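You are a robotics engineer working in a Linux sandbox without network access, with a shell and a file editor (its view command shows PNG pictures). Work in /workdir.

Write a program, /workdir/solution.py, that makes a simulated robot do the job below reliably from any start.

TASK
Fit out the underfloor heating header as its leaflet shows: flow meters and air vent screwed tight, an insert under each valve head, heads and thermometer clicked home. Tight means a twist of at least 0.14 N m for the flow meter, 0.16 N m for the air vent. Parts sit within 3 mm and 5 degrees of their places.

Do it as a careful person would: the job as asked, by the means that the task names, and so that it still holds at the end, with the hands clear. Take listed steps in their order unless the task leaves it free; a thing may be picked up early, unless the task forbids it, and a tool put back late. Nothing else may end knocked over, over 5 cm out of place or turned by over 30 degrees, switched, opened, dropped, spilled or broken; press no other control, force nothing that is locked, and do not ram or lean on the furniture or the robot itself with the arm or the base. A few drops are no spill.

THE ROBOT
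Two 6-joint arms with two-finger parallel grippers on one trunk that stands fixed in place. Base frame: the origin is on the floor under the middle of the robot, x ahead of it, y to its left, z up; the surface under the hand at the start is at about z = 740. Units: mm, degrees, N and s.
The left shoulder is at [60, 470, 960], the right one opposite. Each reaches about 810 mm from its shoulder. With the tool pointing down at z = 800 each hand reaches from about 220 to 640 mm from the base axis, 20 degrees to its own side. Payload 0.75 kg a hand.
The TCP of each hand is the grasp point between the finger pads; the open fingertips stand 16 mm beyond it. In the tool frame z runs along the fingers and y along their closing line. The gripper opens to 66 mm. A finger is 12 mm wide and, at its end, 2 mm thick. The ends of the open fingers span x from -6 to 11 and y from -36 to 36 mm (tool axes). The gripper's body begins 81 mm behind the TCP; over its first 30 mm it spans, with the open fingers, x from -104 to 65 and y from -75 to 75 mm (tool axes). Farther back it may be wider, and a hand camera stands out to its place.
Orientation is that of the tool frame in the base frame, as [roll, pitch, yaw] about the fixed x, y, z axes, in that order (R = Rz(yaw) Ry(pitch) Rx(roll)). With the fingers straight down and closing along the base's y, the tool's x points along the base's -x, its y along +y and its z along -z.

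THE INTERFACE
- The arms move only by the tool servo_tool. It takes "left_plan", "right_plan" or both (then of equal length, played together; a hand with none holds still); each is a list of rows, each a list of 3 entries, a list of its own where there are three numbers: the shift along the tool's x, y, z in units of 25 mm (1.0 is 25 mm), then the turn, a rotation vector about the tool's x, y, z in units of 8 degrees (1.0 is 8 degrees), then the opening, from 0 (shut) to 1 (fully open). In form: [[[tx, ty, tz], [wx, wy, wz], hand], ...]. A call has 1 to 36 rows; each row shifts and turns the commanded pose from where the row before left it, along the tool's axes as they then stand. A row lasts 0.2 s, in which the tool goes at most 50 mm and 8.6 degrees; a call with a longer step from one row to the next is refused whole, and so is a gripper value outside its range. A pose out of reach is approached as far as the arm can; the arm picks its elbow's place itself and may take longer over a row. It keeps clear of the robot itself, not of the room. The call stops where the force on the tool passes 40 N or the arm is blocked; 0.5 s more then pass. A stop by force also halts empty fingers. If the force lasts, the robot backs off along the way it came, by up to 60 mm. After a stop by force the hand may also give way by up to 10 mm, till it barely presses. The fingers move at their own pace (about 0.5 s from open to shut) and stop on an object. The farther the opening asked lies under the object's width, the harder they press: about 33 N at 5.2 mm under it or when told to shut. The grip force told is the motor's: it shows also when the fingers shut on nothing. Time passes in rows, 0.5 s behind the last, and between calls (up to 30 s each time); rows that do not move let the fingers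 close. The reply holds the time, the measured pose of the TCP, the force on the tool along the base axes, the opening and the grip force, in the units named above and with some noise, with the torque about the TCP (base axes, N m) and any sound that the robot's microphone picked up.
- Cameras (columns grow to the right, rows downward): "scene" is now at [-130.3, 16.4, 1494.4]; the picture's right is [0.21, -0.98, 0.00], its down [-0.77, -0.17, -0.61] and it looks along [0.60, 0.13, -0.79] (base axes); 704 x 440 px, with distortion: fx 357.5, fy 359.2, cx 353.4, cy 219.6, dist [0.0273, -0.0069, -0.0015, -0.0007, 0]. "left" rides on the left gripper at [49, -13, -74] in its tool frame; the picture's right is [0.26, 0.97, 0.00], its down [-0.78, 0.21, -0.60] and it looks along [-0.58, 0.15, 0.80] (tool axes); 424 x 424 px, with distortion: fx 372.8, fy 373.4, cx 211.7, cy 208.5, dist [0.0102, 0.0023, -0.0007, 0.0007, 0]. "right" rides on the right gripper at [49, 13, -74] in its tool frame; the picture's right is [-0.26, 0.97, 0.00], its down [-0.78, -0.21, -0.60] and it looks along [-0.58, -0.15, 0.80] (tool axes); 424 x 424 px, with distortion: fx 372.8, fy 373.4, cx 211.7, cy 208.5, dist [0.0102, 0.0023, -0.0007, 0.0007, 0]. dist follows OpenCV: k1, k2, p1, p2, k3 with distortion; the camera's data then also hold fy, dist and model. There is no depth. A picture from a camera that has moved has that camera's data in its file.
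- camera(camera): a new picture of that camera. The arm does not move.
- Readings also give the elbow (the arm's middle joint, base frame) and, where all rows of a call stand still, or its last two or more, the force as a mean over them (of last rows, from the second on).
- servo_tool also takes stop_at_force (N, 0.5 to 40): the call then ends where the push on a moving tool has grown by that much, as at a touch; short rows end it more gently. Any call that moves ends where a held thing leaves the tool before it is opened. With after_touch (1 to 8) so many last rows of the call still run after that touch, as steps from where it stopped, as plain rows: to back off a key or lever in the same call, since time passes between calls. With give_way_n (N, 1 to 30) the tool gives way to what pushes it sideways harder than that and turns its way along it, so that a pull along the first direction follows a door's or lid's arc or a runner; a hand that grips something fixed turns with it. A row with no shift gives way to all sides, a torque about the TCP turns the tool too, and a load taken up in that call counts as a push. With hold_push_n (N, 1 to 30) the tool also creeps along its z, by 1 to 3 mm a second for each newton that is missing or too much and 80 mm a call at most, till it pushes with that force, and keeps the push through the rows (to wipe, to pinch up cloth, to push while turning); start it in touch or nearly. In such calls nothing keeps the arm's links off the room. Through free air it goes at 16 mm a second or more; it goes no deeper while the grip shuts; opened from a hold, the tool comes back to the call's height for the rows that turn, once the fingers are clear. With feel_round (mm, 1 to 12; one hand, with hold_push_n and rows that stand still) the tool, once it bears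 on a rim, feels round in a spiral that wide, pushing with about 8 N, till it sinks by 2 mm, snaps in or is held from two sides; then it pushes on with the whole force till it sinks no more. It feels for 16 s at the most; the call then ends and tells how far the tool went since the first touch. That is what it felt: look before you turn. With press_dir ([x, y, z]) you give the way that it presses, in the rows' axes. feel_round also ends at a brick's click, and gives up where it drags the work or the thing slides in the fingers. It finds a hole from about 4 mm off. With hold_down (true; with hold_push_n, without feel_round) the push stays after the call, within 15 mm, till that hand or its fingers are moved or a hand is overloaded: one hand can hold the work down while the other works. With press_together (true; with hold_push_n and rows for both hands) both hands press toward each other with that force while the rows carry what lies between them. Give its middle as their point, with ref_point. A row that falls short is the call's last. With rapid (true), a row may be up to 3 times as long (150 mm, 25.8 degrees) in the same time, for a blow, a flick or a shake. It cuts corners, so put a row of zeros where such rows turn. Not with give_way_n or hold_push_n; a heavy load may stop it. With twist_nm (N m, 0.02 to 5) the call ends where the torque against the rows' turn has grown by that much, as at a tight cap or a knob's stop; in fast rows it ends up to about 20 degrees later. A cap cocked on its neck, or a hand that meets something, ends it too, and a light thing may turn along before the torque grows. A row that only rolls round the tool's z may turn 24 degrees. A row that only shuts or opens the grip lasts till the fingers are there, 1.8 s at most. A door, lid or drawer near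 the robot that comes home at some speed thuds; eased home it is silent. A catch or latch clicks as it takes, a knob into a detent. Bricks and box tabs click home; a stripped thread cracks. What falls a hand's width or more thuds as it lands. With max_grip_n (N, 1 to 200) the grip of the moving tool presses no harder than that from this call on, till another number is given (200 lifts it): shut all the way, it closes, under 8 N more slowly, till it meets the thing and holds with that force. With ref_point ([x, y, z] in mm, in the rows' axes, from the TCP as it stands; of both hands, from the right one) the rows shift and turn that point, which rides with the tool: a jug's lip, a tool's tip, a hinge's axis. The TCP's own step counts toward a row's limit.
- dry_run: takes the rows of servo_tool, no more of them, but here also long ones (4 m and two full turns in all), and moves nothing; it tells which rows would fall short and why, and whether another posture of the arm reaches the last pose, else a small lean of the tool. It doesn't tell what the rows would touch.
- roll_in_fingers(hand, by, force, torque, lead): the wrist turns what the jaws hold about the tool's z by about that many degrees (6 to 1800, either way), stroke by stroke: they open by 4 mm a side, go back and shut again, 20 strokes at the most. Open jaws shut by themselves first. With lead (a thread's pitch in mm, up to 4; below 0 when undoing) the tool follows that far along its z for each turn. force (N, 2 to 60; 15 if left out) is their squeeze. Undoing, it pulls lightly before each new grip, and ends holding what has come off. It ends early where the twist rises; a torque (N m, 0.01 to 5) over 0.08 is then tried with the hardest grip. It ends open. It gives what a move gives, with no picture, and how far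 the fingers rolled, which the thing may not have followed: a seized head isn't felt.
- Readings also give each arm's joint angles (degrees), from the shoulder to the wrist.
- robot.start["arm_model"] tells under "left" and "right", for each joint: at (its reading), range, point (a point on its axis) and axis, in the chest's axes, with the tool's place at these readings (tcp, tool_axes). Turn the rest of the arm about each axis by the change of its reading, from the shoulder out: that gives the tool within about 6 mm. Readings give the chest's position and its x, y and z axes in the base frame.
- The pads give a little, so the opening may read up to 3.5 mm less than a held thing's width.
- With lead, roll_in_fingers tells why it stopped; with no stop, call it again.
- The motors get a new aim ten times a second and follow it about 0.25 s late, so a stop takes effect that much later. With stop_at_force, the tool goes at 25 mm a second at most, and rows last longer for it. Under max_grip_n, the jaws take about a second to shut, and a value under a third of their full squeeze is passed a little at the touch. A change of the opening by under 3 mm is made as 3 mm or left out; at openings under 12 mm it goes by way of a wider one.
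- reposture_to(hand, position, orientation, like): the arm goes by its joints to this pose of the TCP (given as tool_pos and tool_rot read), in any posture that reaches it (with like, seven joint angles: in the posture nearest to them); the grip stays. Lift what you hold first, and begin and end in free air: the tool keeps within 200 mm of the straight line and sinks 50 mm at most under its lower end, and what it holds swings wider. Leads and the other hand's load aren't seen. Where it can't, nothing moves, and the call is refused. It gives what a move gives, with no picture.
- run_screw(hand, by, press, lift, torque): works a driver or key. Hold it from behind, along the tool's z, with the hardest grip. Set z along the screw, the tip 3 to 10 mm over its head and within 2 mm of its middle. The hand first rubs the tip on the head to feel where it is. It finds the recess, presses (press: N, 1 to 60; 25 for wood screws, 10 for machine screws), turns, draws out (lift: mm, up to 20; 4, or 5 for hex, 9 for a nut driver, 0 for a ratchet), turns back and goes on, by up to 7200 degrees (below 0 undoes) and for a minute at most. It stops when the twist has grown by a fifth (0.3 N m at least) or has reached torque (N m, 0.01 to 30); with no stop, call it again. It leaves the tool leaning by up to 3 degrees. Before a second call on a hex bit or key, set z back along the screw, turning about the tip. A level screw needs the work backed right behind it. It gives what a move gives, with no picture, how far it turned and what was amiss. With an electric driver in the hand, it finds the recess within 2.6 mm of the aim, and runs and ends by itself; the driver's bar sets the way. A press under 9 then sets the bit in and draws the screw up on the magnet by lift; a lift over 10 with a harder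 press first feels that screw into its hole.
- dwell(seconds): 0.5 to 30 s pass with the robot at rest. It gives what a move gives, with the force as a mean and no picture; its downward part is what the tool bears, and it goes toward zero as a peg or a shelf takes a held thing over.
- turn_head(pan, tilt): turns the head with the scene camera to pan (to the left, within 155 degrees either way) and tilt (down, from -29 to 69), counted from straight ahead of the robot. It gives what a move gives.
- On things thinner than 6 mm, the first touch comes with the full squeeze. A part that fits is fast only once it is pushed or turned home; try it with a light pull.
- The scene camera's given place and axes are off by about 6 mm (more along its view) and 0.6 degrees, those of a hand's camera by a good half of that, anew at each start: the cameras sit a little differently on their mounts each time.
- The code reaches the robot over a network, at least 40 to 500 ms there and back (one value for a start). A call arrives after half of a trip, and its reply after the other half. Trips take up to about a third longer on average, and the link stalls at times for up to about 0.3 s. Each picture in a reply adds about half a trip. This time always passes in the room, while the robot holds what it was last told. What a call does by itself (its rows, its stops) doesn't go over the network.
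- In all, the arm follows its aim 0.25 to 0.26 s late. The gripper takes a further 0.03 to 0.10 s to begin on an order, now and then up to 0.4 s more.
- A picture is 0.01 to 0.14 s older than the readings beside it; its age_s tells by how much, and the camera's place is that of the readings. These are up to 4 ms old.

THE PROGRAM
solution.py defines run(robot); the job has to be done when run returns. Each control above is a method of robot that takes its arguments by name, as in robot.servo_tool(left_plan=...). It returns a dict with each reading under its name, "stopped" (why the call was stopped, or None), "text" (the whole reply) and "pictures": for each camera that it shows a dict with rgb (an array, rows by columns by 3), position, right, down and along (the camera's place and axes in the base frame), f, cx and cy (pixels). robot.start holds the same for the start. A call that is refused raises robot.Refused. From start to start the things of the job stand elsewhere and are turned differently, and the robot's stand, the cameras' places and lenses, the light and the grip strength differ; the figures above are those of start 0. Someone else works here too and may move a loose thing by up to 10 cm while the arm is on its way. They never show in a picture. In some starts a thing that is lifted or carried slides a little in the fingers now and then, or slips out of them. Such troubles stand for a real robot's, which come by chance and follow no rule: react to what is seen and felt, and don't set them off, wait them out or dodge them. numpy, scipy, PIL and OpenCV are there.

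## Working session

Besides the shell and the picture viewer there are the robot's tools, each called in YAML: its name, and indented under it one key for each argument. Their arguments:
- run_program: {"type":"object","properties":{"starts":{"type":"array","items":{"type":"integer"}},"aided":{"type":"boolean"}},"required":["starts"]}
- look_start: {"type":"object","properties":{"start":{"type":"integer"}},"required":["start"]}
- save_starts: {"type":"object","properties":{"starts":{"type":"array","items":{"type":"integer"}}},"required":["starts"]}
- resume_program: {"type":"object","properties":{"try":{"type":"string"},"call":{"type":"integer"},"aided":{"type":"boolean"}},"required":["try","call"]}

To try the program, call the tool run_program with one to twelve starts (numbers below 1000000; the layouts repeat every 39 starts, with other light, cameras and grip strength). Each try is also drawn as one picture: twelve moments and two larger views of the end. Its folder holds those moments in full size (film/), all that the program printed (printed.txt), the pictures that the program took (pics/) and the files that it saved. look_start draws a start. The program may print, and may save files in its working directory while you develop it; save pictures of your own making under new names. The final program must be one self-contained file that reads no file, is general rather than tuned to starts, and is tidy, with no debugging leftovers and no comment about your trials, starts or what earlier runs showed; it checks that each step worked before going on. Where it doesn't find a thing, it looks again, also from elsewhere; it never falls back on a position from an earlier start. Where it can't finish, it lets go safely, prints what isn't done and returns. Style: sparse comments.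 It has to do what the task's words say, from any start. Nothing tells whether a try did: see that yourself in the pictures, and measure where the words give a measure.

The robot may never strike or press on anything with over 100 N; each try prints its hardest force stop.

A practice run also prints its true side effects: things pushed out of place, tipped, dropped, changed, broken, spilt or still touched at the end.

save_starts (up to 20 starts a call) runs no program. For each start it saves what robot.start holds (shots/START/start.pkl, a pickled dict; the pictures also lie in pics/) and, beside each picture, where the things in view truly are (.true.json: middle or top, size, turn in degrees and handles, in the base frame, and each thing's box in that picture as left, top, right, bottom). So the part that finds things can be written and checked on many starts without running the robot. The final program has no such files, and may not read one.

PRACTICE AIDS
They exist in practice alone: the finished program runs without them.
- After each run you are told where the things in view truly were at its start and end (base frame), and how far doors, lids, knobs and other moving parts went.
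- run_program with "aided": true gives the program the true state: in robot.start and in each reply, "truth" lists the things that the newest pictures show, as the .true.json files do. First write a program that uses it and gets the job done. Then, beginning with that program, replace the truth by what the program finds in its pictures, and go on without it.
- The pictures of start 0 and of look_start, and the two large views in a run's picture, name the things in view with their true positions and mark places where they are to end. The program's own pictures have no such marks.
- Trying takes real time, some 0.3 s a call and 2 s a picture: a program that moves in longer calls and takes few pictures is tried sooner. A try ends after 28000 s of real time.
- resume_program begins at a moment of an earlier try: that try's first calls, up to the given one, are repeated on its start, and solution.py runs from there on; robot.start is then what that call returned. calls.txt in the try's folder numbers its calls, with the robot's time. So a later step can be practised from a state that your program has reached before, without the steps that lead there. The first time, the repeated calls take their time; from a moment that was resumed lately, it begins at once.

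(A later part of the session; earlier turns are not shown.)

```bash
cd /workdir && cat src/i_site.py src/j_carry.py
```

```text
# ---------------------------------------------------------------- what is where

class Site:
    """The robot's knowledge of the bench, and the looking that keeps it true."""

    def __init__(self, robot):
        self.robot, self.rng = robot, np.random.default_rng(1)
        self.arms = [Arm(robot, name) for name in ("left", "right")]
        self.header, self.blocks, self.loose, self.fitted = Body(HEADER, pose(None, [540, 20, TOP])), [], [], {}

    def fixtures(self):
        return [self.header, Body(LEAFLET, self.header.T), Body(BENCH, self.header.T), *self.fitted.values()]

    def bodies(self, but=None):
        """What the cameras may see."""
        return [b for b in self.fixtures() + self.blocks + self.loose if b is not but]

    def obstacles(self, but=None):
        return self.bodies(but) + [Body(NEIGHBOURS, self.header.T)]

    def seat(self, kind, index):
        return self.header.T @ pose(about(EZ, 180), kind.places[index])

    def spots(self, step=4.0):
        """Points on the table, the header's board and the blocks."""
        P = apply(self.header.T, grid(np.arange(-240, 290, step), span(488, step), [0]))
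        for body in [self.header, *self.blocks]:
            top = body.pieces[0].corners[:, 2].max()
            P[gaps(P + (top - 2) * EZ, [Body(body.pieces[:1], body.T)], 5) < 0, 2] += top
        return P[gaps(P + 12 * EZ, self.fixtures(), 5) > 2]

    def park(self, but=None):
        for arm in self.arms:
            if arm is not but and np.abs(arm.q - arm.home()).max() > 8:
                arm.travel(arm.home(), self.obstacles())

    def go(self, arm, q, but=None, load=None, pace=1.0):
        self.park(arm)
        arm.travel(q, self.obstacles(but), load, pace)

    def find_header(self):
        picture = self.robot.start["pictures"]["scene"]
        for pan in (0, -15, 15, None):
            view = View(picture, camera_pose(picture))
            self.header.T = pose(None, [540, 20, TOP])
            poses = shifted(self.header.T, grid(span(170, 5), span(220, 5), [0]))
            bench = [Body(BENCH, self.header.T)]
            if acquire(view, self.header, poses, bench, blur=1.5, spread=(20, 20, 8, 0.7, 0.7, 2))[0] > 0.27:
                return
            if pan is not None:
                for arm in self.arms:
                    arm.travel(arm.home(), bench)
                self.robot.turn_head(pan=pan, tilt=50)
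                picture = self.robot.camera(camera="scene")["pictures"]["scene"]
        raise Trouble("the header is not to be seen")

    def calibrate(self):
        calibration = Calibration(self.arms, self.header)
        calibration.solve()
        self.park()
        for arm, sights in zip(self.arms, calibration.sights):
            views = [arm.first_view]
            calibration.see_fingers(arm, views)
            for count in (7, 4, 4):
                for q in calibration.best_views(arm, self.rng, self.obstacles(), count):
                    self.go(arm, q)
                    views.append(arm.look())
                    calibration.see_header(arm, views[-1], self.fixtures()[1:], 10 if len(sights) < 2 else 5)
                if len(sights) >= 6:
                    break
            else:
                raise Trouble("the %s hand's camera does not make out the header" % arm.name)
            calibration.see_fingers(arm, views)
            dbg('calibrated', arm.name, len(sights), arm.offset, twist_of(self.header.T))

    def survey(self, marks, arms, most, distances=(280, 380)):
        """Views from above that show these points."""
        options, bodies = [], self.fixtures()
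        for arm in arms:
            targets = marks[self.rng.integers(len(marks), size=4000)]
            T, Q = viewpoints(arm, self.rng, targets, distances, (0, 60), len(targets))
            i = np.argsort((T @ arm.mount)[:, 2, 2] + self.rng.uniform(0, 0.2, len(T)))[:30 + 10 * most]
            for k in i[arm.room(T[i], self.obstacles(), OPEN, cap=45) > 30] if len(i) else ():
                view = arm.first_view.moved(T[k] @ arm.mount, [Body(fingers(OPEN, -62, 5), T[k])])
                to = marks - view.eye
                shown = view.inside(view.project(marks), 30) & (angle(to, -EZ) < 50) & (to @ view.T[:3, 2] > 0)
                shown[shown] = cast(bodies + view.cover, view.eye, unit(to[shown]))[0] > norm(to[shown], axis=1)
                options.append((arm, Q[k], shown * unit(to)[:, 2] ** 2))
        chosen, seen = [], np.zeros(len(marks))
        while options and len(chosen) < most:
            gains = [np.maximum(shown - seen, 0).mean() for _, _, shown in options]
            if max(gains) < 0.012:
                break
            chosen.append(options.pop(int(np.argmax(gains))))
            seen = np.maximum(seen, chosen[-1][2])
        dbg('survey', len(chosen), (seen > 0).mean())
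        views = []
        for arm in sorted(arms, key=lambda a: -np.abs(a.q - a.home()).max()):
            for q in tour(arm.q, [q for a, q, _ in chosen if a is arm]):
                self.go(arm, q)
                if arm.opening < OPEN:
                    arm.hand(OPEN)
                views.append(arm.look())
        return views

    def search(self, near=None, radius=130.0):
        """Looks over the whole table, or round a point, and notes what lies there."""
        marks = self.spots(22.0) + 15 * EZ
        if near is None:
            self.update(self.survey(marks, self.arms, 14), whole=True)
        else:
            marks = marks[np.argsort(norm(marks - near, axis=1))[:int(np.pi * (radius / 22) ** 2)]]
            self.update(self.survey(marks, [min(self.arms, key=lambda a: norm(a.chain.shoulder - near))], 3))

    def update(self, views, whole=False):
        """Follows the known things into these views, forgets those that have gone and adds new ones."""
        proofs = [Evidence(view, self.fixtures()) for view in views]
        if not proofs:
            return
        if whole:
            self.blocks = find_blocks(proofs, self.header.T, self.fixtures()) or self.blocks
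        for part in list(self.loose):
            bare, shown = likeness(part.kind, part.T[None], proofs, TABLE)[:, 0]
            if shown > 0.4:
                trial = refit(Part(part.kind, part.T), proofs, self.bodies(part), lean=4.0)
                dbg('  follow', part.kind.name, trial.quality, bare, shown, trial.middle - part.middle)
                if trial.quality > 0.55:
                    part.T, part.quality, part.views = trial.T, trial.quality, views
                elif bare > -0.2 or shown > 0.8:
                    self.loose.remove(part)
        spots = self.spots()
        spots = spots[(gaps(spots + 12 * EZ, self.loose, 12) > 8) & np.any([p.sees(spots, 40) for p in proofs], 0)]
        for part in find_parts(proofs, spots, self.bodies()):
            if not any(overlap(part, other) for other in self.loose) and (part.quality > 0.62 or not self.spare(part.kind)):
                part.views = views
                self.loose.append(part)
                dbg('  new', part.kind.name, part.quality, part.middle, part.axis)
        for part in self.loose:
            if part.kind is THERMOMETER and part.views is views:
                read_dial(part, proofs)
        snap('update', views, self.loose + self.blocks, self.fixtures())

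    def clear_spots(self, count=14):
        """Places on the table, well apart, where a part may be laid down."""
        P = self.spots(15.0)
        x, y, z = apply(inv(self.header.T), P).T
        P = P[(x > -205) & (x < 100) & (np.abs(y) < 380) & (z < 1)]
        clear = gaps(P + 10 * EZ, [b for b in self.obstacles() if b.pieces is not BENCH], 80)
        merit, spots = clear - np.abs(P[:, 1]) / 15 - P[:, 0] / 15, []
        for k in np.argsort(-merit):
            if len(spots) < count and clear[k] > 40 and all(norm(P[k] - s) > 50 for s in spots):
                spots.append(P[k])
        if not spots:
            raise Trouble("there is no clear place on the table")
        return np.array(spots)

    def header_in(self, view, place, others):
        """The header's pose as this view shows it round one port."""
        header = Body(HEADER, self.header.T)
        pivot = header.T @ pose(None, [*place[:2], RIM])
        others = [*others, *(b for b in self.bodies(self.header) if b not in others)]
        agreement = fit(header, [view], others, (2, 2, 2, 0.3, 0.3, 0.3), ((12, 7), (7, 4), (4, 2.5), (3, 1.5)), pivot)[0]
        dbg('    header', agreement, twist_of(inv(pivot) @ header.T @ inv(self.header.T) @ pivot))
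        return header.T if agreement > 0.2 else self.header.T

    def spare(self, kind):
        """Whether as many of a kind are known as the job needs."""
        return sum(p.kind is kind for p in [*self.loose, *self.fitted.values()]) >= len(kind.places)
# ---------------------------------------------------------------- a part in the hand

FINE = np.array([1, 1, 0.25, 0.35, 0.35, 0.1])
PROBES = [(0, 0), (0, 0), (1.5, 0), (-1.5, 0), (0, 1.5), (0, -1.5)]


def approach(site, pick):
    """Brings the open fingers round the part, checking on the way that it still lies there."""
    arm, part = pick.arm, pick.part
    grip = inv(part.T) @ pick.T
    arm.hand(pick.opening)
    arm.move(pick.T @ BACK)
    arm.move(pick.T @ pose(None, [0, 0, -16]))
    view = arm.look()
    trial = refit(Part(part.kind, part.T), [Evidence(view, site.fixtures())], site.bodies(part), 2.0, 1.5, 2.0)
    dbg('  close', trial.quality, trial.middle - part.middle, angle(trial.axis, part.axis))
    snap('close', [view], [trial], site.bodies(part))
    if trial.quality < 0.42:
        arm.move(pick.T @ BACK)
        return False
    part.T = trial.T
    T = part.T @ grip
    arm.move(T @ pose(None, [0, 0, -4]), 3)
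    arm.move(T, 2)
    if norm(arm.error(T)[:3]) > 1.2:
        arm.nudge(T, np.zeros(3), np.array([1, 1, 1, 0.3, 0.3, 0.3]))
    dbg('  at grip', arm.error(T))
    return True


class Carry:
    """A part between the fingers; `held` is its pose in the tool's frame."""

    def __init__(self, site, pick):
        self.site, self.arm, self.part, self.width = site, pick.arm, pick.part, pick.width
        self.kind, self.held = pick.part.kind, inv(pick.arm.T) @ pick.part.T
        self.held = self.centred()

    def centred(self):
        axis = self.held[:3, 2]
        return pose(swing_to(axis, axis * [1, 0, 1]) @ self.held[:3, :3], self.held[:3, 3] * [1, 0, 1])

    def holds(self):
        return 4 < self.arm.width < self.width + 3

    def check(self):
        if not self.holds():
            raise Trouble("the %s is not in the hand" % self.kind.name)
        self.part.T = self.arm.T @ self.held

    def load(self):
        return apply(self.held, self.kind.skin)

    def lift(self):
        self.arm.hand(0, 12)
        self.arm.hand(0)
        dbg('  shut', self.arm.width, self.arm.reply[self.arm.name + '_gripper_force'])
        self.arm.move(shifted(self.arm.T, 60 * EZ))
        self.sense()

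    def sense(self):
        """Looks how the part sits in the fingers. Returns the view."""
        self.check()
        view, bodies, axis = self.arm.look(), self.site.bodies(), self.held[:3, 2]
        pivot = self.arm.T @ pose(np.c_[unit(np.cross(EY, axis)), EY, unit(axis * [1, 0, 1])])
        before, limits = self.arm.T @ self.held, dict(spread=(2, 0.7, 2, 1, 4, 0.01), pivot=pivot)
        self.part.T = before
        best = 1.1 * fit(self.part, [view], bodies, passes=((4, 2.5), (3, 1.5), (3, 1.5)), **limits)[0], self.part.T
        for scale in (1, 2.5):
            if best[0] > 0.5 + 0.1 * (self.kind is METER):
                break
            slides = grid(span(5, 1), [0], span(11, 1), [0], span(18, 3), [0]) * scale
            self.part.T = centred = self.arm.T @ self.centred()
            poses = pivot @ pose(turn(slides[:, 3:]), slides[:, :3]) @ inv(pivot) @ centred
            agreement = acquire(view, self.part, poses, bodies, 2.0, 6, **limits)[0]
            best = max(best, (agreement / scale ** 0.2, self.part.T), key=lambda b: b[0])
        self.part.T = best[1] if best[0] > 0.25 else before
        if self.kind is THERMOMETER:
            read_dial(self.part, [Evidence(view, self.site.fixtures())])
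        self.held = rigid(inv(self.arm.T) @ self.part.T)
        dbg('    in hand', best[0], 'slid', twist_of(inv(pivot) @ self.part.T @ inv(before) @ pivot), 'slant', bearing(-self.held[[2, 0], 2]), 'w', self.arm.width)
        snap('hand', [view], [self.part], self.site.bodies())
        return view

    def tool(self, T):
        return T @ inv(self.held)

    def bring(self, T):
        q = self.arm.solve(self.tool(T))
        if self.arm.ease(q) < -9:
            raise Trouble("the %s cannot be carried there" % self.kind.name)
        self.site.go(self.arm, q, load=self.load(), pace=0.8)
        self.check()

    def release(self, spare=12):
        self.arm.relax()
        self.part.T = self.arm.T @ self.held
        self.arm.hand(self.width + spare, 20)
        self.arm.move(self.arm.T @ BACK, 5)

    def lay_down(self, onward):
        site, arm, part = self.site, self.arm, self.part
        T = plan_put(arm, part, self.held, site.clear_spots(), onward, site.obstacles())
        if T is None:
            raise Trouble("the %s cannot be laid down" % self.kind.name)
        dbg('  put', apply(T, self.kind.middle), angle(T[:3, 2], EZ))
        self.bring(shifted(T, 45 * EZ))
        self.sense()
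        arm.move(self.tool(shifted(T, 10 * EZ)))
        arm.move(self.tool(shifted(T, -3 * EZ)), 2, free=False, rest=1)
        self.check()
        dbg('  down', twist_of(inv(T) @ part.T), part.middle - apply(T, self.kind.middle))
        self.release()
        part.moves += 1

    def seat_turn(self, seat):
        """The turn of the seat that suits this grip best, and its cost."""
        spins = np.arange(0, 360, 4.0)
        cost = seat_costs(self.arm, self.kind, seat, inv(self.held)[None], self.site.obstacles(), spins)[0]
        cost = cost + (np.roll(cost, 2).clip(0, 5) + np.roll(cost, -2).clip(0, 5)) / 10
        if self.kind is THERMOMETER:
            cost[1:] += TWIDDLE + np.abs(wrap(spins[1:])) / 180
        return spins[cost.argmin()], cost.min()

    def enter(self, index):
        """Sets the part's lower end into its port. Returns the press that holds it there, and the part's turn."""
        site, arm, place = self.site, self.arm, self.kind.places[index]
        seat = site.seat(self.kind, index)
        spin, header = self.seat_turn(seat)[0], site.header.T

        def over(height, aside=(0, 0)):
            return header @ pose(None, [*place[:2], RIM + height]) @ pose(about(EZ, 180 + spin)) @ pose(None, [*aside, 0])

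        def standing():
            self.check()
            return twist_of(inv(over(0)) @ self.part.T)

        self.bring(over(45))
        self.sense()
        spin, cost = self.seat_turn(seat)
        if cost > 14:
            raise Trouble("the %s has slid too far in the fingers" % self.kind.name)
        for probe in PROBES:
            for height in (26, 16 if self.kind is HEAD else 12):
                arm.move(self.tool(over(height)), 3)
                view = self.sense()
                header = site.header_in(view, place, [self.part])
                dbg('   over', height, standing())
                snap('over', [view], [self.part, Body(HEADER, header)], site.bodies(site.header))
            for height in (11, 8, 5.5, 3.5, 2):
                if standing()[2] > height + 0.5 and norm(standing()[:2] - probe) > 0.5 + height / 8 or standing()[2] > height + 4:
                    arm.nudge(self.tool(over(height, probe)), self.held[:3, 3], FINE)
                    dbg('   nudged', standing())
            foot, axis = self.held[:3, 3], self.held[:3, 2]
            press = Press(arm, self.tool(over(0, probe)), foot + axis * (axis @ ([2, 0, 8] - foot)))
            press.sink(-4, 7.5)
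            self.sense()
            dbg('   set', standing())
            if standing()[2] < -3:
                return press, wrap(spin)
            arm.relax()
            arm.move(shifted(arm.T, 22 * EZ), 3)
        raise Trouble("the %s does not go into its port" % self.kind.name)

    def fit(self, index):
        """Puts the part into its port as far as a light push takes it. Returns whether it clicked."""
        press, spin = self.enter(index)
        home = self.kind.places[index][2] + self.kind.thread - RIM
        press.sink(home - 1, 3 if self.kind is THERMOMETER and spin else 10)
        self.check()
        return press.clicked
```

```bash
cd /workdir && cat src/k_job.py tmp/dev.py tmp/main.py build.py
```

```text
# ---------------------------------------------------------------- the job

class Job:
    def __init__(self, robot):
        self.site, self.carry, self.onward = Site(robot), None, None
        self.done, self.clicked = set(), set()

    def prepare(self):
        self.site.find_header()
        self.site.calibrate()
        self.site.search()

    def order(self, kind):
        """The ports in an order in which no fitted part stands in the way of the next."""
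        site, grips = self.site, grips_of(kind)
        arm = site.arms[kind not in (METER, INSERT)]
        ports = list(range(len(kind.places)))[::-arm.side]
        G, bodies = grips.G[grips.fit][::5], site.obstacles()
        first = next((i for i in ports if seat_costs(arm, kind, site.seat(kind, i), G, bodies).min() < 3), ports[-1])
        return sorted(ports, key=lambda i: abs(i - first))

    def choose(self, kind):
        """Brings a hand before the part that is best to take, and makes sure of where that lies."""
        site, searches, looked = self.site, 0, None
        for _ in range(12):
            pick, direct = plan_pick([p for p in site.loose if p.kind is kind], self.onward, site.obstacles)
            if pick is None:
                if searches == 2:
                    break
                searches += 1
                site.search()
                continue
            dbg(' pick', pick.arm.name, pick.part.middle, 'slant', pick.slant, 'cost', pick.cost, pick.onward, 'open', pick.opening - pick.width, direct, pick.ready)
            arm, part = pick.arm, pick.part
            if pick.ready and looked in part.views:
                return pick
            site.go(arm, arm.solve(pick.T @ BACK))
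            arm.hand(OPEN)
            looked = arm.look()
            site.update([looked])
            if part not in site.loose:
                site.search(part.middle)
            elif looked not in part.views:
                part.tries += 1
        raise Trouble("no %s is found that can be taken" % kind.name)

    def fetch(self, kind, index):
        """Ends with a part in a grip that suits the port."""
        site, seat = self.site, self.site.seat(kind, index)
        self.onward = {arm: onward_costs(arm, kind, seat, site.obstacles()) for arm in site.arms}
        least = min(cost.min() for cost in self.onward.values())
        for _ in range(8):
            pick = self.choose(kind)
            if not approach(site, pick):
                pick.part.tries += 1
                continue
            self.carry = Carry(site, pick)
            site.loose.remove(pick.part)
            self.carry.lift()
            cost = self.carry.seat_turn(seat)[1]
            dbg('  seat cost', cost, least)
            if pick.width == kind.grips[0][1] and cost < least + 4 + pick.part.moves:
                return
            self.lay_down()
        raise Trouble("no good grip on the %s" % kind.name)

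    def lay_down(self):
        carry = self.carry
        carry.lay_down(self.onward)
        self.carry = None
        self.site.loose.append(carry.part)
        self.site.update([carry.arm.look()])

    def measure(self, arm, key):
        """Looks at a part in its port. Returns how far it stands above its place, and its seat as this view shows it."""
        site, (kind, index) = self.site, key
        part, view = site.fitted[key], arm.look()
        header = Body(HEADER, site.header_in(view, kind.places[index], []))
        others = [header] + [b for b in site.bodies(part) if b is not site.header]
        seat = header.T @ inv(site.header.T) @ site.seat(kind, index)
        poses = shifted(pose(swing_to(part.axis, EZ) @ part.T[:3, :3], seat[:3, 3]), grid([0], [0], np.arange(-3, 20, 0.5)))
        seen = Part(kind, poses[12])
        agreement = acquire(view, seen, poses, others, 2.0, spread=(0.7, 0.7, 3, 2, 2, 0.01), pivot=seat)[0]
        if kind is THERMOMETER:
            read_dial(seen, [Evidence(view, others)])
        snap('measure', [view], [seen, header], others[1:])
        dbg('   stands', agreement, twist_of(inv(seat) @ seen.T))
        if agreement < 0.25:
            raise Trouble("the %s is not seen in its port" % kind.name)
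        part.T = rigid(site.header.T @ inv(header.T) @ seen.T)
        return seen.foot[2] - seat[2, 3], seat

    def stroke(self, arm, swing, force, push=0.0):
        """Grips, swings through these poses and opens again. Returns the twist that was felt at the end."""
        opening = arm.opening
        arm.hand(0, force)
        if arm.width < opening - 16:
            arm.hand(opening)
            raise Trouble("the fingers have shut on nothing")
        gripped = arm.width
        arm.play(arm.solve(swing[1:]), free=False, push=push, rest=1)
        torque = arm.torque(swing[-1, :3, 3])
        dbg('    stroke', gripped, round(torque, 2), arm.reply[arm.name + '_ft_force'], arm.error(swing[-1]))
        if push:
            arm.relax()
        arm.hand(opening, force)
        return torque

    def screw(self, key):
        """Turns a part clockwise, stroke by stroke, until it is down and the fingers slip on it."""
        site, (kind, index) = self.site, key
        part, width = site.fitted[key], kind.grips[0][1]
        arm, G, (start, end) = plan_strokes(site.arms, Part(kind, site.seat(kind, index)), site.obstacles(part))
        dbg('  strokes', arm.name, start - end, 'slant', angle(G[:3, 2], -EZ), G[2, 3])
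        spins, count = np.linspace(start, end, int((start - end) / 6) + 3), int(np.ceil(240 / (start - end)))
        site.go(arm, arm.solve(spun(pose(None, part.foot), start) @ G @ BACK))
        arm.hand(width + 10, 25)
        heights, twists = [], []
        for _ in range(14):
            height, seat = self.measure(arm, key)
            heights.append(height)
            stalled = len(heights) > 1 and heights[-2] - height < 0.25
            if stalled and height < 0.6:
                rise = twists[-1] - min(twists)
                dbg('  rise', rise, twists)
                if rise > 0.16 or len(heights) > 2 and heights[-3] - height < 0.25:
                    arm.move(arm.T @ BACK)
                    return
            swing = spun(pose(None, seat[:3, 3] + np.clip(height - 0.6, 0, 9) * EZ), spins) @ G
            arm.move(swing[0], 4)
            felt = []
            for _ in range(count):
                felt.append(self.stroke(arm, swing, 30 if stalled else 25, 6 * (stalled and height > 1)))
                arm.play(arm.solve(swing[-2::-1]), rest=1)
            twists.append(np.mean(felt))
        arm.move(arm.T @ BACK)
        raise Trouble("the %s does not screw down" % kind.name)

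    def press(self, key):
        """Presses a part home with the fingertips on its top."""
        site, (kind, index) = self.site, key
        part, tried = site.fitted[key], []
        for most in (30, 32.5, 35):
            arm, T, V = plan_press(site.arms, kind, site.seat(kind, index), site.obstacles(part), tried)
            dbg('  press', arm.name, 'slant', angle(T[:3, 2], -EZ))
            tried.append(T[:3, 2])
            arm.hand(OPEN)
            site.go(arm, arm.solve(V))
            height, seat = self.measure(arm, key)
            T = seat @ inv(site.seat(kind, index)) @ T
            arm.move(shifted(V, (T[2, 3] - V[2, 3] + height + 30) * EZ) if T[2, 3] + height + 30 > V[2, 3] else V)
            arm.hand(kind.face[1], 20)
            arm.move(shifted(T, (height + 20) * EZ), 5)
            arm.move(shifted(T, (height + 7) * EZ), 3)
            press = Press(arm, T, FINGERTIP)
            if press.sink(1.2, most) and not press.clicked:
                press.sink(-3, min(press.force + 5, most) if kind is INSERT else most)
            if press.clicked:
                self.clicked.add(key)
            arm.relax()
            arm.move(shifted(arm.T, 18 * EZ), 3)
            arm.hand(OPEN)
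            arm.move(arm.T @ pose(None, [0, 0, -15]))
            arm.move(V)
            if self.home(key, self.measure(arm, key)[0], pressed=True):
                return
        raise Trouble("the %s does not go home" % kind.name)

    def home(self, key, height, pressed=False):
        return height < 1.5 if key in self.clicked else height < 0.8 and (pressed or key[0] is INSERT)

    def fit(self, key):
        site, (kind, index) = self.site, key
        height = np.inf
        if key not in site.fitted:
            if not self.carry:
                self.fetch(kind, index)
                dbg_point(self, 'held')
            carry = self.carry
            if carry.fit(index):
                self.clicked.add(key)
            carry.release()
            site.fitted[key], self.carry = carry.part, None
            height = self.measure(carry.arm, key)[0]
            dbg_point(self, 'placed')
        if kind.thread:
            self.screw(key)
        elif not self.home(key, height):
            self.press(key)

    def recover(self):
        """Frees the hands after a step has failed."""
        carry = self.carry
        if carry and carry.holds():
            carry.arm.relax()
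            carry.arm.move(shifted(carry.arm.T, 30 * EZ))
            self.lay_down()
        elif carry:
            self.carry = None
            carry.arm.relax()
            carry.arm.hand(carry.width + 12)
            self.site.search(carry.part.middle)

    def work(self):
        for kind in KINDS:
            for key in [(kind, index) for index in self.order(kind)]:
                for _ in range(4):
                    if key in self.done:
                        break
                    try:
                        dbg('==', kind.name, key[1])
                        dbg_point(self, 'begin')
                        self.fit(key)
                        self.done.add(key)
                    except Trouble as trouble:
                        dbg('TROUBLE', trouble)
                        self.recover()
        self.site.park()
import pickle,time,os,traceback,json
np.set_printoptions(suppress=True,linewidth=220,precision=2)
DEV={}
class Tap:
    """dev: logs all calls"""
    def __init__(s,robot,n=0): s._r=robot; s.start=robot.start; s.Refused=robot.Refused; s.log=[]; s.n=n; s.t=0; s.truth=None
    def __getattr__(s,k):
        f=getattr(s._r,k)
        def g(**a):
            r=f(**a); s.n+=1; s.t=r.get('t',s.t); s.truth=r.get('truth',s.truth)
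            s.log.append((s.n,k,a,{x:y for x,y in r.items() if x!='pictures'}))
            if k!='camera':
                extra=[l for l in r['text'].split('\n') if l.strip() and not l.startswith(('t:','left','right','chest','head pan','truth'))]
                if extra: dbg('!!',' | '.join(extra)[:300])
            if s.n>DEV.get('most',3500): raise SystemExit
            return r
        return g
def fmt(x):
    if isinstance(x,(float,np.floating)): return '%.2f'%x
    if isinstance(x,(np.ndarray,list)) and np.ndim(x)==1 and len(x) and not isinstance(x[0],str): return '['+' '.join('%.1f'%v for v in x)+']'
    return str(x)
def dbg(*a):
    if 'log' in DEV: print('%d'%DEV['robot'].n,*map(fmt,a),file=DEV['log'],flush=True)
def dbg_set(o,**k): o.__dict__.update(k)
def named():
    d={k:globals()[k] for k in('HEADER','LEAFLET','BENCH','NEIGHBOURS')}
    for i,k in enumerate(KINDS): d['k%d'%i]=k; d['p%d'%i]=k.pieces
    for i,k in enumerate(BLOCKS): d['b%d'%i]=k
    return d
def dump(obj,f,light=False):
    ids={id(v):k for k,v in named().items()}
    class P(pickle.Pickler):
        def persistent_id(s,o):
            if isinstance(o,Tap): return 'robot'
            if isinstance(o,type) and globals().get(o.__name__) is o and o.__module__==Arm.__module__: return 'c:'+o.__name__
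            if isinstance(o,np.ndarray) and o.ndim==3 and o.dtype==np.float32 and o.shape[0]>400: return 'none'
            return ids.get(id(o))
    P(f).dump(obj)
def undump(f,robot=None):
    d=named()
    class U(pickle.Unpickler):
        def persistent_load(s,k): return robot if k=='robot' else None if k=='none' else globals()[k[2:]] if k[:2]=='c:' else d[k]
    return U(f).load()
def snap(tag,views,bodies,others=()):
    if 'snaps' in DEV: dump((DEV['robot'].n,tag,views,bodies,others),DEV['snaps']); DEV['snaps'].flush()
def dbg_point(job,tag):
    r=DEV['robot']; os.makedirs('state',exist_ok=True); dump(job,open('state/%d.pkl'%r.n,'wb')); dbg('@',tag,'t',r.t,'cpu',time.process_time())
def dev_run(robot,body):
    resumed='arm_model' not in robot.start or robot.start.get('t',0)>0
    cfg=json.load(open('/workdir/tmp/resume.json')) if resumed else {}
    robot=Tap(robot,cfg.get('call',0)); DEV.update(robot=robot,log=open('log.txt','w'),snaps=open('snaps.pkl','wb'))
    try:
        body(undump(open('/workdir/runs/%s/state/%d.pkl'%(cfg['try'],cfg['call']),'rb'),robot) if resumed else Job(robot),resumed)
    except (Exception,SystemExit):
        dbg(traceback.format_exc()); print(traceback.format_exc()[-600:])
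    finally:
        dbg('END t',robot.t,'cpu',time.process_time()); pickle.dump(robot.log,open('log.pkl','wb'))
def run(robot):
    def body(job,resumed):
        if not resumed: job.prepare()
        job.__dict__.setdefault('clicked',set())
        job.work()
        print('done',len(job.done))
    dev_run(robot,body)
import glob,sys
def source(extra=()):
    return '\n\n'.join(open(f).read() for f in sorted(glob.glob('/workdir/src/*.py'))+list(extra))
if __name__=='__main__':
    open('/workdir/solution.py','w').write(source(sys.argv[1:]))
```

```bash
cd /workdir && cat src/d_sight.py src/f_calib.py src/g_find.py
```

```text
# ---------------------------------------------------------------- pictures

# material: typical colour, spread of its brightness, spread of its hue
LOOKS = {
    TABLE: ((72, 88, 106), 0.25, 0.04), BRASS: ((150, 112, 40), 0.45, 0.10), BORE: ((80, 48, 10), 0.45, 0.15),
    STEEL: ((150, 145, 138), 0.45, 0.06), RED: ((165, 45, 42), 0.30, 0.12), BLUE: ((48, 80, 145), 0.30, 0.10),
    WOOD: ((140, 108, 72), 0.35, 0.05), WHITE: ((185, 183, 178), 0.20, 0.03), GREY: ((90, 92, 94), 0.25, 0.04),
    BLACK: ((30, 30, 31), 0.40, 0.06), GLASS: ((135, 140, 143), 0.25, 0.06), PAPER: ((170, 163, 152), 0.30, 0.08),
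    HAND: ((30, 28, 26), 0.45, 0.06), MAT: ((75, 105, 75), 0.25, 0.04), OTHER: ((100, 100, 100), 0.60, 0.30),
}
COLOUR, SHADE, TINT = (np.array([LOOKS[m][k] for m in sorted(LOOKS)], float) for k in range(3))


def contrasts():
    """For each two materials, the mix of R, G and B that tells them apart best."""
    spread = (SHADE ** 2)[:, None, None] * COLOUR[:, :, None] * COLOUR[:, None]
    spread += ((TINT * norm(COLOUR, axis=1)) ** 2)[:, None, None] * np.eye(3)
    return unit(np.linalg.solve(spread[:, None] + spread[None], (COLOUR[None] - COLOUR[:, None])[..., None])[..., 0])


CONTRAST = contrasts()


def camera_pose(picture):
    return rigid(pose(np.array([picture["right"], picture["down"], picture["along"]]).T, picture["position"]))


class View:
    """A picture with the camera's pose and what hides parts of it."""

    def __init__(self, picture, T, cover=()):
        self.T, self.cover = T, list(cover)
        self.f, self.c = np.array([picture["f"], picture["fy"]]), np.array([picture["cx"], picture["cy"]])
        self.dist = picture["dist"]
        self.rgb = cv2.GaussianBlur(picture["rgb"].astype(np.float32), (0, 0), 0.6)
        self.size = np.array(self.rgb.shape[1::-1])

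    @property
    def eye(self):
        return self.T[:3, 3]

    def moved(self, T, cover):
        view = copy.copy(self)
        view.T, view.cover = T, list(cover)
        return view

    def bend(self, n):
        k1, k2, p1, p2, _ = self.dist
        x, y = n[..., 0], n[..., 1]
        r = np.minimum(x * x + y * y, 2.0)
        s = 1 + k1 * r + k2 * r * r
        return np.stack([x * s + 2 * p1 * x * y + p2 * (r + 2 * x * x), y * s + p1 * (r + 2 * y * y) + 2 * p2 * x * y], -1)

    def pixels(self, X):
        return self.bend(X[..., :2] / np.maximum(X[..., 2:], 1.0)) * self.f + self.c

    def project(self, P):
        return self.pixels((P - self.eye) @ self.T[:3, :3])

    def rays(self, uv):
        n = goal = (uv - self.c) / self.f
        for _ in range(3):
            n = n + goal - self.bend(n)
        return unit(np.concatenate([n, np.ones(n.shape[:-1] + (1,))], -1)) @ self.T[:3, :3].T

    def inside(self, uv, rim=0):
        return np.all((uv >= rim) & (uv <= self.size - 1 - rim), -1)

    def cast(self, bodies, uv):
        return cast(list(bodies) + self.cover, self.eye, self.rays(uv))


def sample(image, uv):
    flat = uv.reshape(-1, 2).astype(np.float32)
    grid = np.resize(flat, (len(flat) // 1024 + 1, 1024, 2))
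    out = cv2.remap(image, grid, None, cv2.INTER_LINEAR, borderMode=cv2.BORDER_REPLICATE)
    return out.reshape((-1,) + image.shape[2:])[:len(flat)].reshape(uv.shape[:-1] + image.shape[2:])


class Outline:
    """Points on the edges of a body that a view should show."""

    def __init__(self, view, body, others=(), spacing=4.0):
        eye = apply(inv(body.T), view.eye)
        parts = [p.edges(eye, spacing * max(norm(eye - p.middle), 40) / view.f[0]) for p in body.pieces]
        P, D = (np.vstack(x) for x in zip(*parts))
        W = apply(body.T, P)
        uv = view.project(W)
        i = np.flatnonzero(view.inside(uv, 4))
        bodies = [body, *others]
        i = i[cast(bodies + view.cover, view.eye, unit(W[i] - view.eye))[0] > norm(W[i] - view.eye, axis=1) - 0.4]
        n = unit(view.project(W[i] + 0.1 * D[i] @ body.T[:3, :3].T) - uv[i])[:, ::-1] * [1, -1]
        _, stuff, face, owner = (x.reshape(2, -1) for x in view.cast(bodies, np.vstack([uv[i] - n, uv[i] + n])))
        keep = (face[0] != face[1]) & (owner == 0).any(0) & (owner < len(bodies)).all(0) & (stuff != HAND).any(0)
        self.index = i[keep]
        self.view, self.P, self.uv, self.n, self.stuff = view, P[self.index], uv[self.index], n[keep], stuff[:, keep]
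        self.plain = (self.stuff[0] == self.stuff[1]) | (self.stuff == OTHER).any(0)
        self.mix = np.where(self.plain[:, None], unit(np.ones(3)), CONTRAST[self.stuff[0], self.stuff[1]])

    def search(self, reach):
        """Keeps the strongest steps in colour across each point."""
        s = np.arange(-reach - 1.5, reach + 1.6, 0.5)
        line = self.uv[:, None] + s[:, None] * self.n[:, None]
        side = 1.3 * (self.n[:, ::-1] * [1, -1])[:, None]
        rgb = sum(sample(self.view.rgb, line + k * side) for k in (-1, 0, 1)) / 3
        value = np.einsum("nsc,nc->ns", rgb, self.mix)
        step = (value[:, 4:] - value[:, :-4] + value[:, 3:-1] - value[:, 1:-3]) / 3
        step = np.where(self.plain[:, None], np.abs(step), step)
        a, b, c = step[:, :-2], step[:, 1:-1], step[:, 2:]
        strength = np.where((b > a) & (b >= c), b / (rgb[:, 3:-3].mean(-1) + 25), 0)
        place = s[3:-3] + 0.25 * (a - c) / np.minimum(a + c - 2 * b, -1e-6) * (strength > 0)
        best = np.argsort(-strength, 1)[:, :5]
        self.place = np.take_along_axis(place, best, 1)
        strength = np.maximum(np.take_along_axis(strength, best, 1), 0)
        self.strength = strength ** 2 / (strength ** 2 + 0.045 ** 2) * np.where(self.plain, 0.4, 1.0)[:, None]
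        self.strength *= np.sqrt(strength / np.maximum(strength[:, :1], 1e-6))
        return self

    def offsets(self, X):
        """How far the points lie along their normals, given in the camera's frame."""
        return np.sum((self.view.pixels(X) - self.uv) * self.n, -1)

    def pull(self, at, width):
        """For points at these offsets: the way to the likeliest edge, and its weight."""
        gap = self.place - at[:, None]
        weight = self.strength / (1 + (gap / width) ** 2) ** 2
        k = weight.argmax(1)[:, None]
        return np.take_along_axis(gap, k, 1)[:, 0], np.take_along_axis(weight, k, 1)[:, 0]


def fit(body, views, others=(), spread=(20, 20, 20, 8, 8, 8), passes=((10, 6), (5, 3), (3, 1.5)), pivot=None, near=None):
    """Moves the body onto its edges in the views. It may leave `near` by about `spread`, in the pivot's axes.

    Returns how well the edges agree (0 to 1) and the information about the pose."""
    near = body.T if near is None else near
    pivot = near if pivot is None else pivot
    rest, stiff = inv(pivot) @ near, 1 / np.square(spread, dtype=float)
    x, agreement, H = twist_of(inv(pivot) @ body.T @ inv(rest)), 0.0, np.zeros((6, 6))
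    for reach, width in passes:
        lines = [o.search(reach) for o in (Outline(v, body, others) for v in views) if len(o.P) > 8]
        if not lines:
            return 0.0, H
        steps = [pivot @ twist(x + e) @ rest for e in 0.01 * np.eye(6)]
        slopes = [np.array([o.offsets(apply(inv(o.view.T) @ T, o.P)) for T in steps]).T / 0.01 for o in lines]
        A, dx = np.vstack(slopes), np.zeros(6)
        for narrow in np.linspace(1, 0.6, 8):
            gap, w = (np.concatenate(z) for z in zip(*(o.pull(J @ dx, width * narrow) for o, J in zip(lines, slopes))))
            H = A.T @ (A * w[:, None]) / (2 + width * width)
            dx += np.linalg.solve(H + np.diag(stiff), A.T @ (w * gap) / (2 + width * width) - stiff * (x + dx))
        x = x + dx
        body.T = rigid(pivot @ twist(x) @ rest)
        agreement = w.sum() / sum(np.where(o.plain, 0.4, 1.0).sum() for o in lines)
    return agreement, H


def likeliest(view, body, poses, others, blur, keep):
    """The few poses, among many with a similar look, whose edges best suit the blurred picture."""
    line = Outline(view, body, others, 2 * blur)
    pick = np.random.default_rng(0).permutation(np.flatnonzero(~line.plain | line.plain.all()))[:350]
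    soft = cv2.GaussianBlur(view.rgb, (0, 0), blur)
    slope = np.dstack([g / (soft.mean(-1, keepdims=True) + 25) for g in np.gradient(soft, axis=(1, 0))]) * blur
    mix = (line.n[pick, :, None] * line.mix[pick, None]).reshape(-1, 6).astype(np.float32)
    scores = []
    for some in np.array_split(poses, len(poses) // 1000 + 1):
        uv = view.pixels(apply(inv(view.T) @ some, line.P[pick]))
        at = np.clip(np.round(uv).astype(int), 0, view.size - 1)
        step = np.einsum("knc,nc->kn", slope[at[..., 1], at[..., 0]], mix)
        scores.append((np.tanh(np.where(line.plain[pick], np.abs(step), step) / 0.08) * view.inside(uv)).sum(1))
    scores, found = np.concatenate(scores), []
    marks = view.pixels(apply(inv(view.T) @ poses, line.P[pick[:6]]))
    for _ in range(keep if len(pick) else 0):
        k = scores.argmax()
        found.append(poses[k])
        scores[norm(marks - marks[k], axis=-1).max(-1) < 5 * blur] = -np.inf
    return found


def acquire(view, body, poses, others=(), blur=2.5, keep=4, **limits):
    """Fits the body from the likeliest of these poses and keeps the best fit."""
    best = (0.0, np.zeros((6, 6)), body.T)
    passes = ((int(4 * blur), 3 * blur), (6, 4), (4, 2.5), (3, 1.5))
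    for k, T in enumerate(likeliest(view, body, poses, others, blur, keep)):
        for skip in (0, 2)[:1 + (k < 2)]:
            body.T = T
            best = max(best, (*fit(body, [view], others, passes=passes[skip:], **limits), body.T), key=lambda r: r[0])
    body.T = best[2]
    return best[:2]
# ---------------------------------------------------------------- calibration

def hand_poses(rng, n, tilts):
    """Random orientations of the tool, tilted from straight down by so many degrees."""
    lean = turn(heading(rng.uniform(0, 360, n)) * rng.uniform(*tilts, n)[:, None])
    return lean @ about(EZ, rng.uniform(0, 360, n)) @ np.diag([-1.0, 1, -1])


def viewpoints(arm, rng, target, distances, tilts, n=1500):
    """Reachable poses that put the target into the free part of the hand camera's picture."""
    R = hand_poses(rng, n, tilts)
    ray = unit(np.c_[rng.uniform(-0.1, 0.1, n), rng.uniform(-0.22, 0.02, n), np.ones(n)])
    seen = apply(arm.mount, ray * rng.uniform(*distances, n)[:, None])
    T = pose(R, target - (R @ seen[..., None])[..., 0])
    q = arm.solve(T)
    ok = (arm.ease(q) > 6) & (np.abs(q[:, 3]) < 110) & (np.abs(q[:, 5]) < 150)
    return T[ok], q[ok]


def tour(start, postures):
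    """The postures in an order with little travel."""
    order, left = [start], list(postures)
    while left:
        order.append(left.pop(int(np.argmin([np.abs((q - order[-1]) / PER_ROW).max() for q in left]))))
    return order[1:]


class Calibration:
    """Finds the header's pose, the joints' offsets and the cameras' mounts from views of the header and the fingers."""

    SPREAD = np.r_[25, 25, 4, 2, np.tile(np.r_[[2.5] * 6, 3, 3, 5, 0.4, 0.4, 0.4], 2)]

    def __init__(self, arms, header):
        self.arms, self.header, self.guess = arms, header, header.T[:3, 3] * [1, 1, 0] + TOP * EZ
        self.x, self.sights, self.tips = np.zeros(28), [[] for _ in arms], [None for _ in arms]

    @staticmethod
    def whiten(information, floor):
        spread = np.linalg.inv(information + 1e-4 * np.eye(6)) + np.diag(np.square(floor))
        return np.linalg.cholesky(np.linalg.inv(spread)).T

    def unpack(self, x):
        own = x[4:].reshape(2, 12)
        mounts = [arm.given_mount @ twist(p[6:]) for arm, p in zip(self.arms, own)]
        return pose(about(EZ, x[3]), self.guess + x[:3]), own[:, :6], mounts

    def misfit(self, x):
        header, offsets, mounts = self.unpack(x)
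        out = [x / self.SPREAD]
        for arm, offset, mount, sights, tips in zip(self.arms, offsets, mounts, self.sights, self.tips):
            if tips:
                out.append(tips[1] @ twist_of(inv(mount) @ tips[0]))
            if sights:
                angles, seen, weight = map(np.array, zip(*sights))
                E = inv(arm.chain.forward(angles + offset) @ mount) @ header @ seen
                out.append((weight @ np.c_[E[:, :3, 3], turn_of(E[:, :3, :3])][..., None]).ravel())
        return np.concatenate(out)

    def solve(self):
        self.x = least_squares(self.misfit, self.x, loss="soft_l1", f_scale=1.5, x_scale=self.SPREAD).x
        self.header.T, offsets, mounts = self.unpack(self.x)
        for arm, offset, mount in zip(self.arms, offsets, mounts):
            arm.offset, arm.mount = offset, mount

    def see_fingers(self, arm, views):
        hand, backdrop = Body(fingers(arm.width, -55)), [Body([box(PAPER, (-900, 900), (-900, 900), (200, 210))])]
        views = [view.moved(arm.given_mount, ()) for view in views]
        limits = dict(spread=(3, 3, 5, 0.4, 0.4, 0.4), pivot=arm.given_mount, near=np.eye(4))
        shifts = grid(span(9, 0.75), span(9, 0.75), span(12, 2)) @ arm.given_mount[:3, :3].T
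        acquire(views[0], hand, pose(None, shifts), backdrop, **limits)
        agreement, information = fit(hand, views, backdrop, passes=((4, 2.5), (3, 1.5)), **limits)
        if agreement > 0.3:
            floor = [0.25, 0.25, 0.4, 0.15, 0.15, 0.15]
            self.tips[self.arms.index(arm)] = inv(hand.T) @ arm.given_mount, self.whiten(information / len(views), floor)
            self.solve()
        return agreement

    def see_header(self, arm, view, others, doubt):
        """Adds a view in which the header may be off by `doubt` degrees."""
        body = Body(HEADER, self.header.T)
        if doubt > 1:
            turns = grid(span(doubt, 0.6), span(doubt, 0.6), span(min(doubt, 6), 2))
            poses = view.T @ pose(turn(turns)) @ inv(view.T) @ body.T
            agreement, information = acquire(view, body, poses, others, spread=(40, 40, 40, 8, 8, 8), pivot=view.T)
        else:
            agreement, information = fit(body, [view], others, (3, 3, 3, 1, 1, 1), ((6, 4), (4, 2.5), (3, 1.5)), view.T)
        if agreement > 0.24:
            sight = arm.angles, inv(body.T) @ view.T, self.whiten(information, [0.2, 0.2, 0.2, 0.06, 0.06, 0.06])
            self.sights[self.arms.index(arm)].append(sight)
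            self.solve()
        return agreement

    def best_views(self, arm, rng, bodies, count):
        """Postures that tell most about the offsets."""
        middle = apply(self.header.T, np.array([-10, 30.0 * arm.side, 55]))
        T, q = viewpoints(arm, rng, middle, (190, 300), (0, 65), 2500)
        eyes = (T @ arm.mount)[:, :3, 3]
        ok = (arm.room(T, bodies, OPEN, cap=60) > 45) & (unit(eyes - middle)[:, 2] > 0.45)
        q = q[ok]
        camera = arm.chain.forward(q) @ arm.mount
        moved = [arm.chain.forward(q + e) @ arm.mount for e in np.eye(6)] + [camera @ twist(e) for e in np.eye(6)]
        moved += [shifted(camera, e) for e in np.eye(3)]
        E = inv(camera) @ np.array(moved)
        A = np.concatenate([E[..., :3, 3] / 0.6, turn_of(E[..., :3, :3].reshape(-1, 3, 3)).reshape(15, -1, 3) / 0.12], -1)
        gains, known, chosen = np.einsum("ank,bnk->nab", A, A), np.diag(1 / np.square([2.5] * 6 + [0.3] * 6 + [20, 20, 3])), []
        for _ in range(min(count, len(q))):
            k = np.linalg.slogdet(known + gains)[1].argmax()
            known, gains[k] = known + gains[k], 0
            chosen.append(q[k])
        return tour(arm.q, chosen)
# ---------------------------------------------------------------- finding loose things

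# material: log brightness, warmth and purpleness as against the table, and their spreads
TONES = {
    TABLE: (-0.1, 0.03, 0.0, 0.28, 0.07, 0.035), BRASS: (-0.2, 1.25, -0.55, 0.4, 0.33, 0.18),
    BORE: (-1.2, 2.1, -0.8, 0.5, 0.6, 0.35), STEEL: (0.2, 0.39, -0.03, 0.48, 0.2, 0.08),
    RED: (-0.25, 1.4, 0.92, 0.35, 0.3, 0.25), BLUE: (-0.27, -0.6, 0.14, 0.36, 0.27, 0.09),
    WOOD: (0.05, 0.82, -0.16, 0.45, 0.1, 0.05), WHITE: (0.72, 0.29, -0.01, 0.27, 0.08, 0.035),
    GREY: (0.0, 0.29, -0.01, 0.33, 0.09, 0.04), BLACK: (-0.8, 0.28, 0.0, 0.5, 0.14, 0.06),
    GLASS: (0.33, 0.28, 0.01, 0.22, 0.1, 0.06), PAPER: (0.6, 0.33, -0.02, 0.45, 0.12, 0.06),
    HAND: (-0.8, 0.35, -0.01, 0.4, 0.12, 0.05), MAT: (-0.1, 0.29, -0.39, 0.28, 0.08, 0.05),
    OTHER: (0.0, 0.5, 0.0, 0.9, 0.7, 0.45),
}
TONE = np.array([TONES[m] for m in sorted(TONES)], np.float32)
TONE_AXES = np.array([[1 / 3, 1, 1], [1 / 3, 0, -2], [1 / 3, -1, 1]], np.float32)
TABLE_TONE = np.array([4.5, -0.19, -0.02], np.float32)


class Evidence:
    """How much better each material explains a view's colours than the things known to be there, from -1 to 1."""

    def __init__(self, view, bodies):
        self.view, shape = view, tuple((view.size[::-1] + 1) // 2)
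        uv = 2.0 * grid(range(shape[0]), range(shape[1]))[:, ::-1]
        depth, stuff, _, _ = (x.reshape(shape) for x in view.cast(bodies, uv))
        self.depth = cv2.erode(np.where(stuff == OTHER, 0, depth).astype(np.float32), np.ones((3, 3)))
        tone = np.log(view.rgb[::2, ::2] + 4) @ TONE_AXES - TABLE_TONE
        for reach in (0.3, 0.15):
            table = (stuff == TABLE) & np.all(np.abs(tone) < [3 * reach, reach, 0.1], -1)
            if table.sum() > 300:
                tone -= np.median(tone[table], 0)
        likely = -3.5 * np.log1p(np.square((tone[:, :, None] - TONE[:, :3]) / TONE[:, 3:]).sum(-1) / 4)
        likely -= np.log(TONE[:, 3:]).sum(1)
        known = np.dstack([cv2.dilate((stuff == m).astype(np.uint8), np.ones((3, 3))) > 0 for m in range(len(TONE))])
        known[..., BRASS] |= known[..., STEEL] | known[..., BORE]
        known[..., [TABLE, MAT]] = True
        usual = np.maximum(np.where(known, likely, -99).max(-1), likely[..., OTHER] - 1)
        self.gain = np.tanh((likely - np.maximum(usual, likely[..., WOOD])[..., None]) / 3)
        self.gain[..., WOOD] = np.tanh((likely[..., WOOD] - np.maximum(usual, likely[..., BRASS])) / 3)
        self.gain[..., TABLE] = -self.gain[..., [BRASS, RED, BLUE, WHITE, GLASS, BLACK]].max(-1)

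    def at(self, P, stuff):
        """The gain at these points, and how much it counts."""
        X = (P - self.view.eye) @ self.view.T[:3, :3]
        uv, distance = self.view.pixels(X), norm(X, axis=-1)
        u, v = np.moveaxis(np.clip(np.round(uv / 2), 0, np.array(self.depth.shape[::-1]) - 1).astype(int), -1, 0)
        shown = self.view.inside(uv) & (X[..., 2] > 20) & (distance < self.depth[v, u] + 6)
        return self.gain[v, u, stuff], shown * np.minimum(self.view.f[0] / distance, 1.5) ** 2

    def sees(self, P, rim=0):
        X = (P - self.view.eye) @ self.view.T[:3, :3]
        return self.view.inside(self.view.pixels(X), -rim) & (X[..., 2] > 20)


def fused(proofs, P, stuff):
    gain, weight = np.moveaxis([proof.at(P, stuff) for proof in proofs], 1, 0)
    return (gain * weight).sum(0) / (weight.sum(0) + 0.02)


def likeness(kind, poses, proofs, stuff=None):
    """How well the colours suit a part (or that material) at each pose, from -1 to 1, and how much of it is seen."""
    middles, axes = apply(poses, kind.middle[None])[:, 0], poses[:, :3, 2]
    total, seen, best = np.zeros((3, len(poses)))
    for proof in proofs:
        i = np.flatnonzero(proof.sees(middles, 90))
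        to = unit(proof.view.eye - middles[i])
        y = unit(np.cross(axes[i], to))
        k = np.round(angle(axes[i], to) / 10).astype(int)
        P = middles[i, None] + kind.sides[0][k] @ np.stack([np.cross(y, axes[i]), y, axes[i]], 1)
        gain, weight = proof.at(P, kind.sides[1][k] if stuff is None else stuff)
        total[i] += (gain * weight).mean(1)
        seen[i] += weight.mean(1)
        best[i] = np.maximum(best[i], (weight > 0).mean(1))
    return np.array([total / (seen + 0.02), best])


def refit(part, proofs, others, doubt=4.0, rise=2.5, lean=6.0):
    """Fits a part that is off by about `doubt` mm in the best views of it, and rates the result."""
    ring = part.middle + 12 * heading(np.arange(0, 360, 60))
    views = [p.view for p in sorted(proofs, key=lambda p: -p.at(ring, 0)[1].sum())[:3] if p.sees(part.middle, 20)]
    part.quality = 0.0
    if views:
        scale = min(v.f[0] / norm(v.eye - part.middle) for v in views)
        passes = [(r, r * 0.6) for r in (18, 10, 6) if r < 2.5 * doubt * scale] + [(4, 2.2), (3, 1.5)]
        agreement = fit(part, views, others, (doubt, doubt, rise, lean, lean, 2 * lean), passes, pose(None, part.middle))[0]
        like, shown = likeness(part.kind, part.T[None], proofs)[:, 0]
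        part.quality = (like + 1.5 * min(agreement, 0.65)) / 2 * min(shown / 0.65, 1)
    return part


def candidates(kind, proofs, spots, others, count):
    """The likeliest parts of a kind that lie on these spots."""
    colours = np.argsort(-np.bincount(kind.sides[1].ravel()))[:1 + (kind is THERMOMETER)]
    poses, found = [], []
    for tilt in kind.rests:
        height = apply(kind.resting(tilt), kind.middle)
        seeds = spots[np.max([fused(proofs, spots + height, m) for m in colours], 0) > 0.15]
        yaws = np.arange(0, 360 if tilt % 180 else 1, 15.0)
        poses.append(kind.resting(tilt, yaws[:, None], seeds[None]).reshape(-1, 4, 4))
    poses = np.concatenate(poses)
    like, shown = np.concatenate([likeness(kind, p, proofs) for p in np.array_split(poses, len(poses) // 4000 + 1)], 1)
    scores, middles = like * np.minimum(shown / 0.65, 1), apply(poses, kind.middle[None])[:, 0]
    while len(found) < count and scores.max(initial=0) > 0.25:
        here = norm(middles - middles[scores.argmax()], axis=1) < 0.8 * kind.width
        tried, local = [], np.where(here, scores, -1)
        while local.max() > 0.7 * scores.max() and len(tried) < 4:
            T = poses[local.argmax()]
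            local[angle(poses[:, :3, 2], T[:3, 2]) < 35] = -1
            tried.append(refit(Part(kind, T), proofs, others))
        found.append(max(tried, key=lambda part: part.quality))
        scores[here] = -1
    return found


def overlap(a, b):
    core = apply(a.T, np.linspace(0.2, 0.8, 5)[:, None] * a.kind.length * EZ)
    return gaps(core, [b]).min() < 2


def find_parts(proofs, spots, others):
    """All parts on these spots; where two claim the same place, the better and larger one wins."""
    found, parts = [p for kind in KINDS for p in candidates(kind, proofs, spots, others, len(kind.places) + 3)], []
    for part in sorted(found, key=lambda p: -p.quality * p.kind.sides[2].max() ** 0.3):
        if part.quality > 0.5 and not any(overlap(part, p) or overlap(p, part) for p in parts):
            parts.append(part)
    return parts


def read_dial(part, proofs):
    """Turns a thermometer's x axis to its blue triangle. Returns whether that was seen."""
    P = grid(span(18, 0.5), span(18, 0.5), [part.kind.length])
    P = P[norm(P[:, :2], axis=1) < 18]
    above = [p for p in proofs if angle(p.view.eye - part.middle, part.axis) < 72]
    blue = P[fused(above, apply(part.T, P), BLUE) > 0.3] if above else []
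    if len(blue) < 40:
        return False
    blue = blue[norm(blue - np.median(blue, 0), axis=1) < 8]
    part.T = part.T @ pose(about(EZ, bearing(blue.mean(0))))
    return True


def find_blocks(proofs, frame, others):
    """The wooden blocks on the table."""
    xs, ys = np.arange(-250, 260, 3.0), span(470, 3.0)
    P = apply(frame, grid(xs, ys, [20]))
    mask = (fused(proofs, P, WOOD) > 0.2) & (gaps(P - 12 * EZ, others[:2]) > 2)
    mask = cv2.morphologyEx(mask.reshape(len(xs), -1).astype(np.uint8), cv2.MORPH_OPEN, np.ones((5, 5)))
    count, labels = cv2.connectedComponents(mask)
    found = [(0.25, None)] * len(BLOCKS)
    for label in range(1, count):
        cells = np.argwhere(labels == label)
        (x, y), size, yaw = cv2.minAreaRect((3.0 * cells + [xs[0], ys[0]]).astype(np.float32))
        for k, pieces in enumerate(BLOCKS):
            full = np.ptp(pieces[0].corners, axis=0)[:2]
            if 0.4 < 9 * len(cells) / full.prod() < 1.4:
                block = Body(pieces, frame @ pose(about(EZ, yaw + 90 * (size[0] > size[1])), [x, y, 0]))
                views = [p.view for p in proofs if p.sees(block.T[:3, 3], 30)]
                agreement = fit(block, views, others, (10, 10, 1, 0.3, 0.3, 8), ((16, 10), (8, 5), (5, 3), (3, 1.5)))[0]
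                found[k] = max(found[k], (agreement, block), key=lambda f: f[0])
    return [block for _, block in found if block]
```

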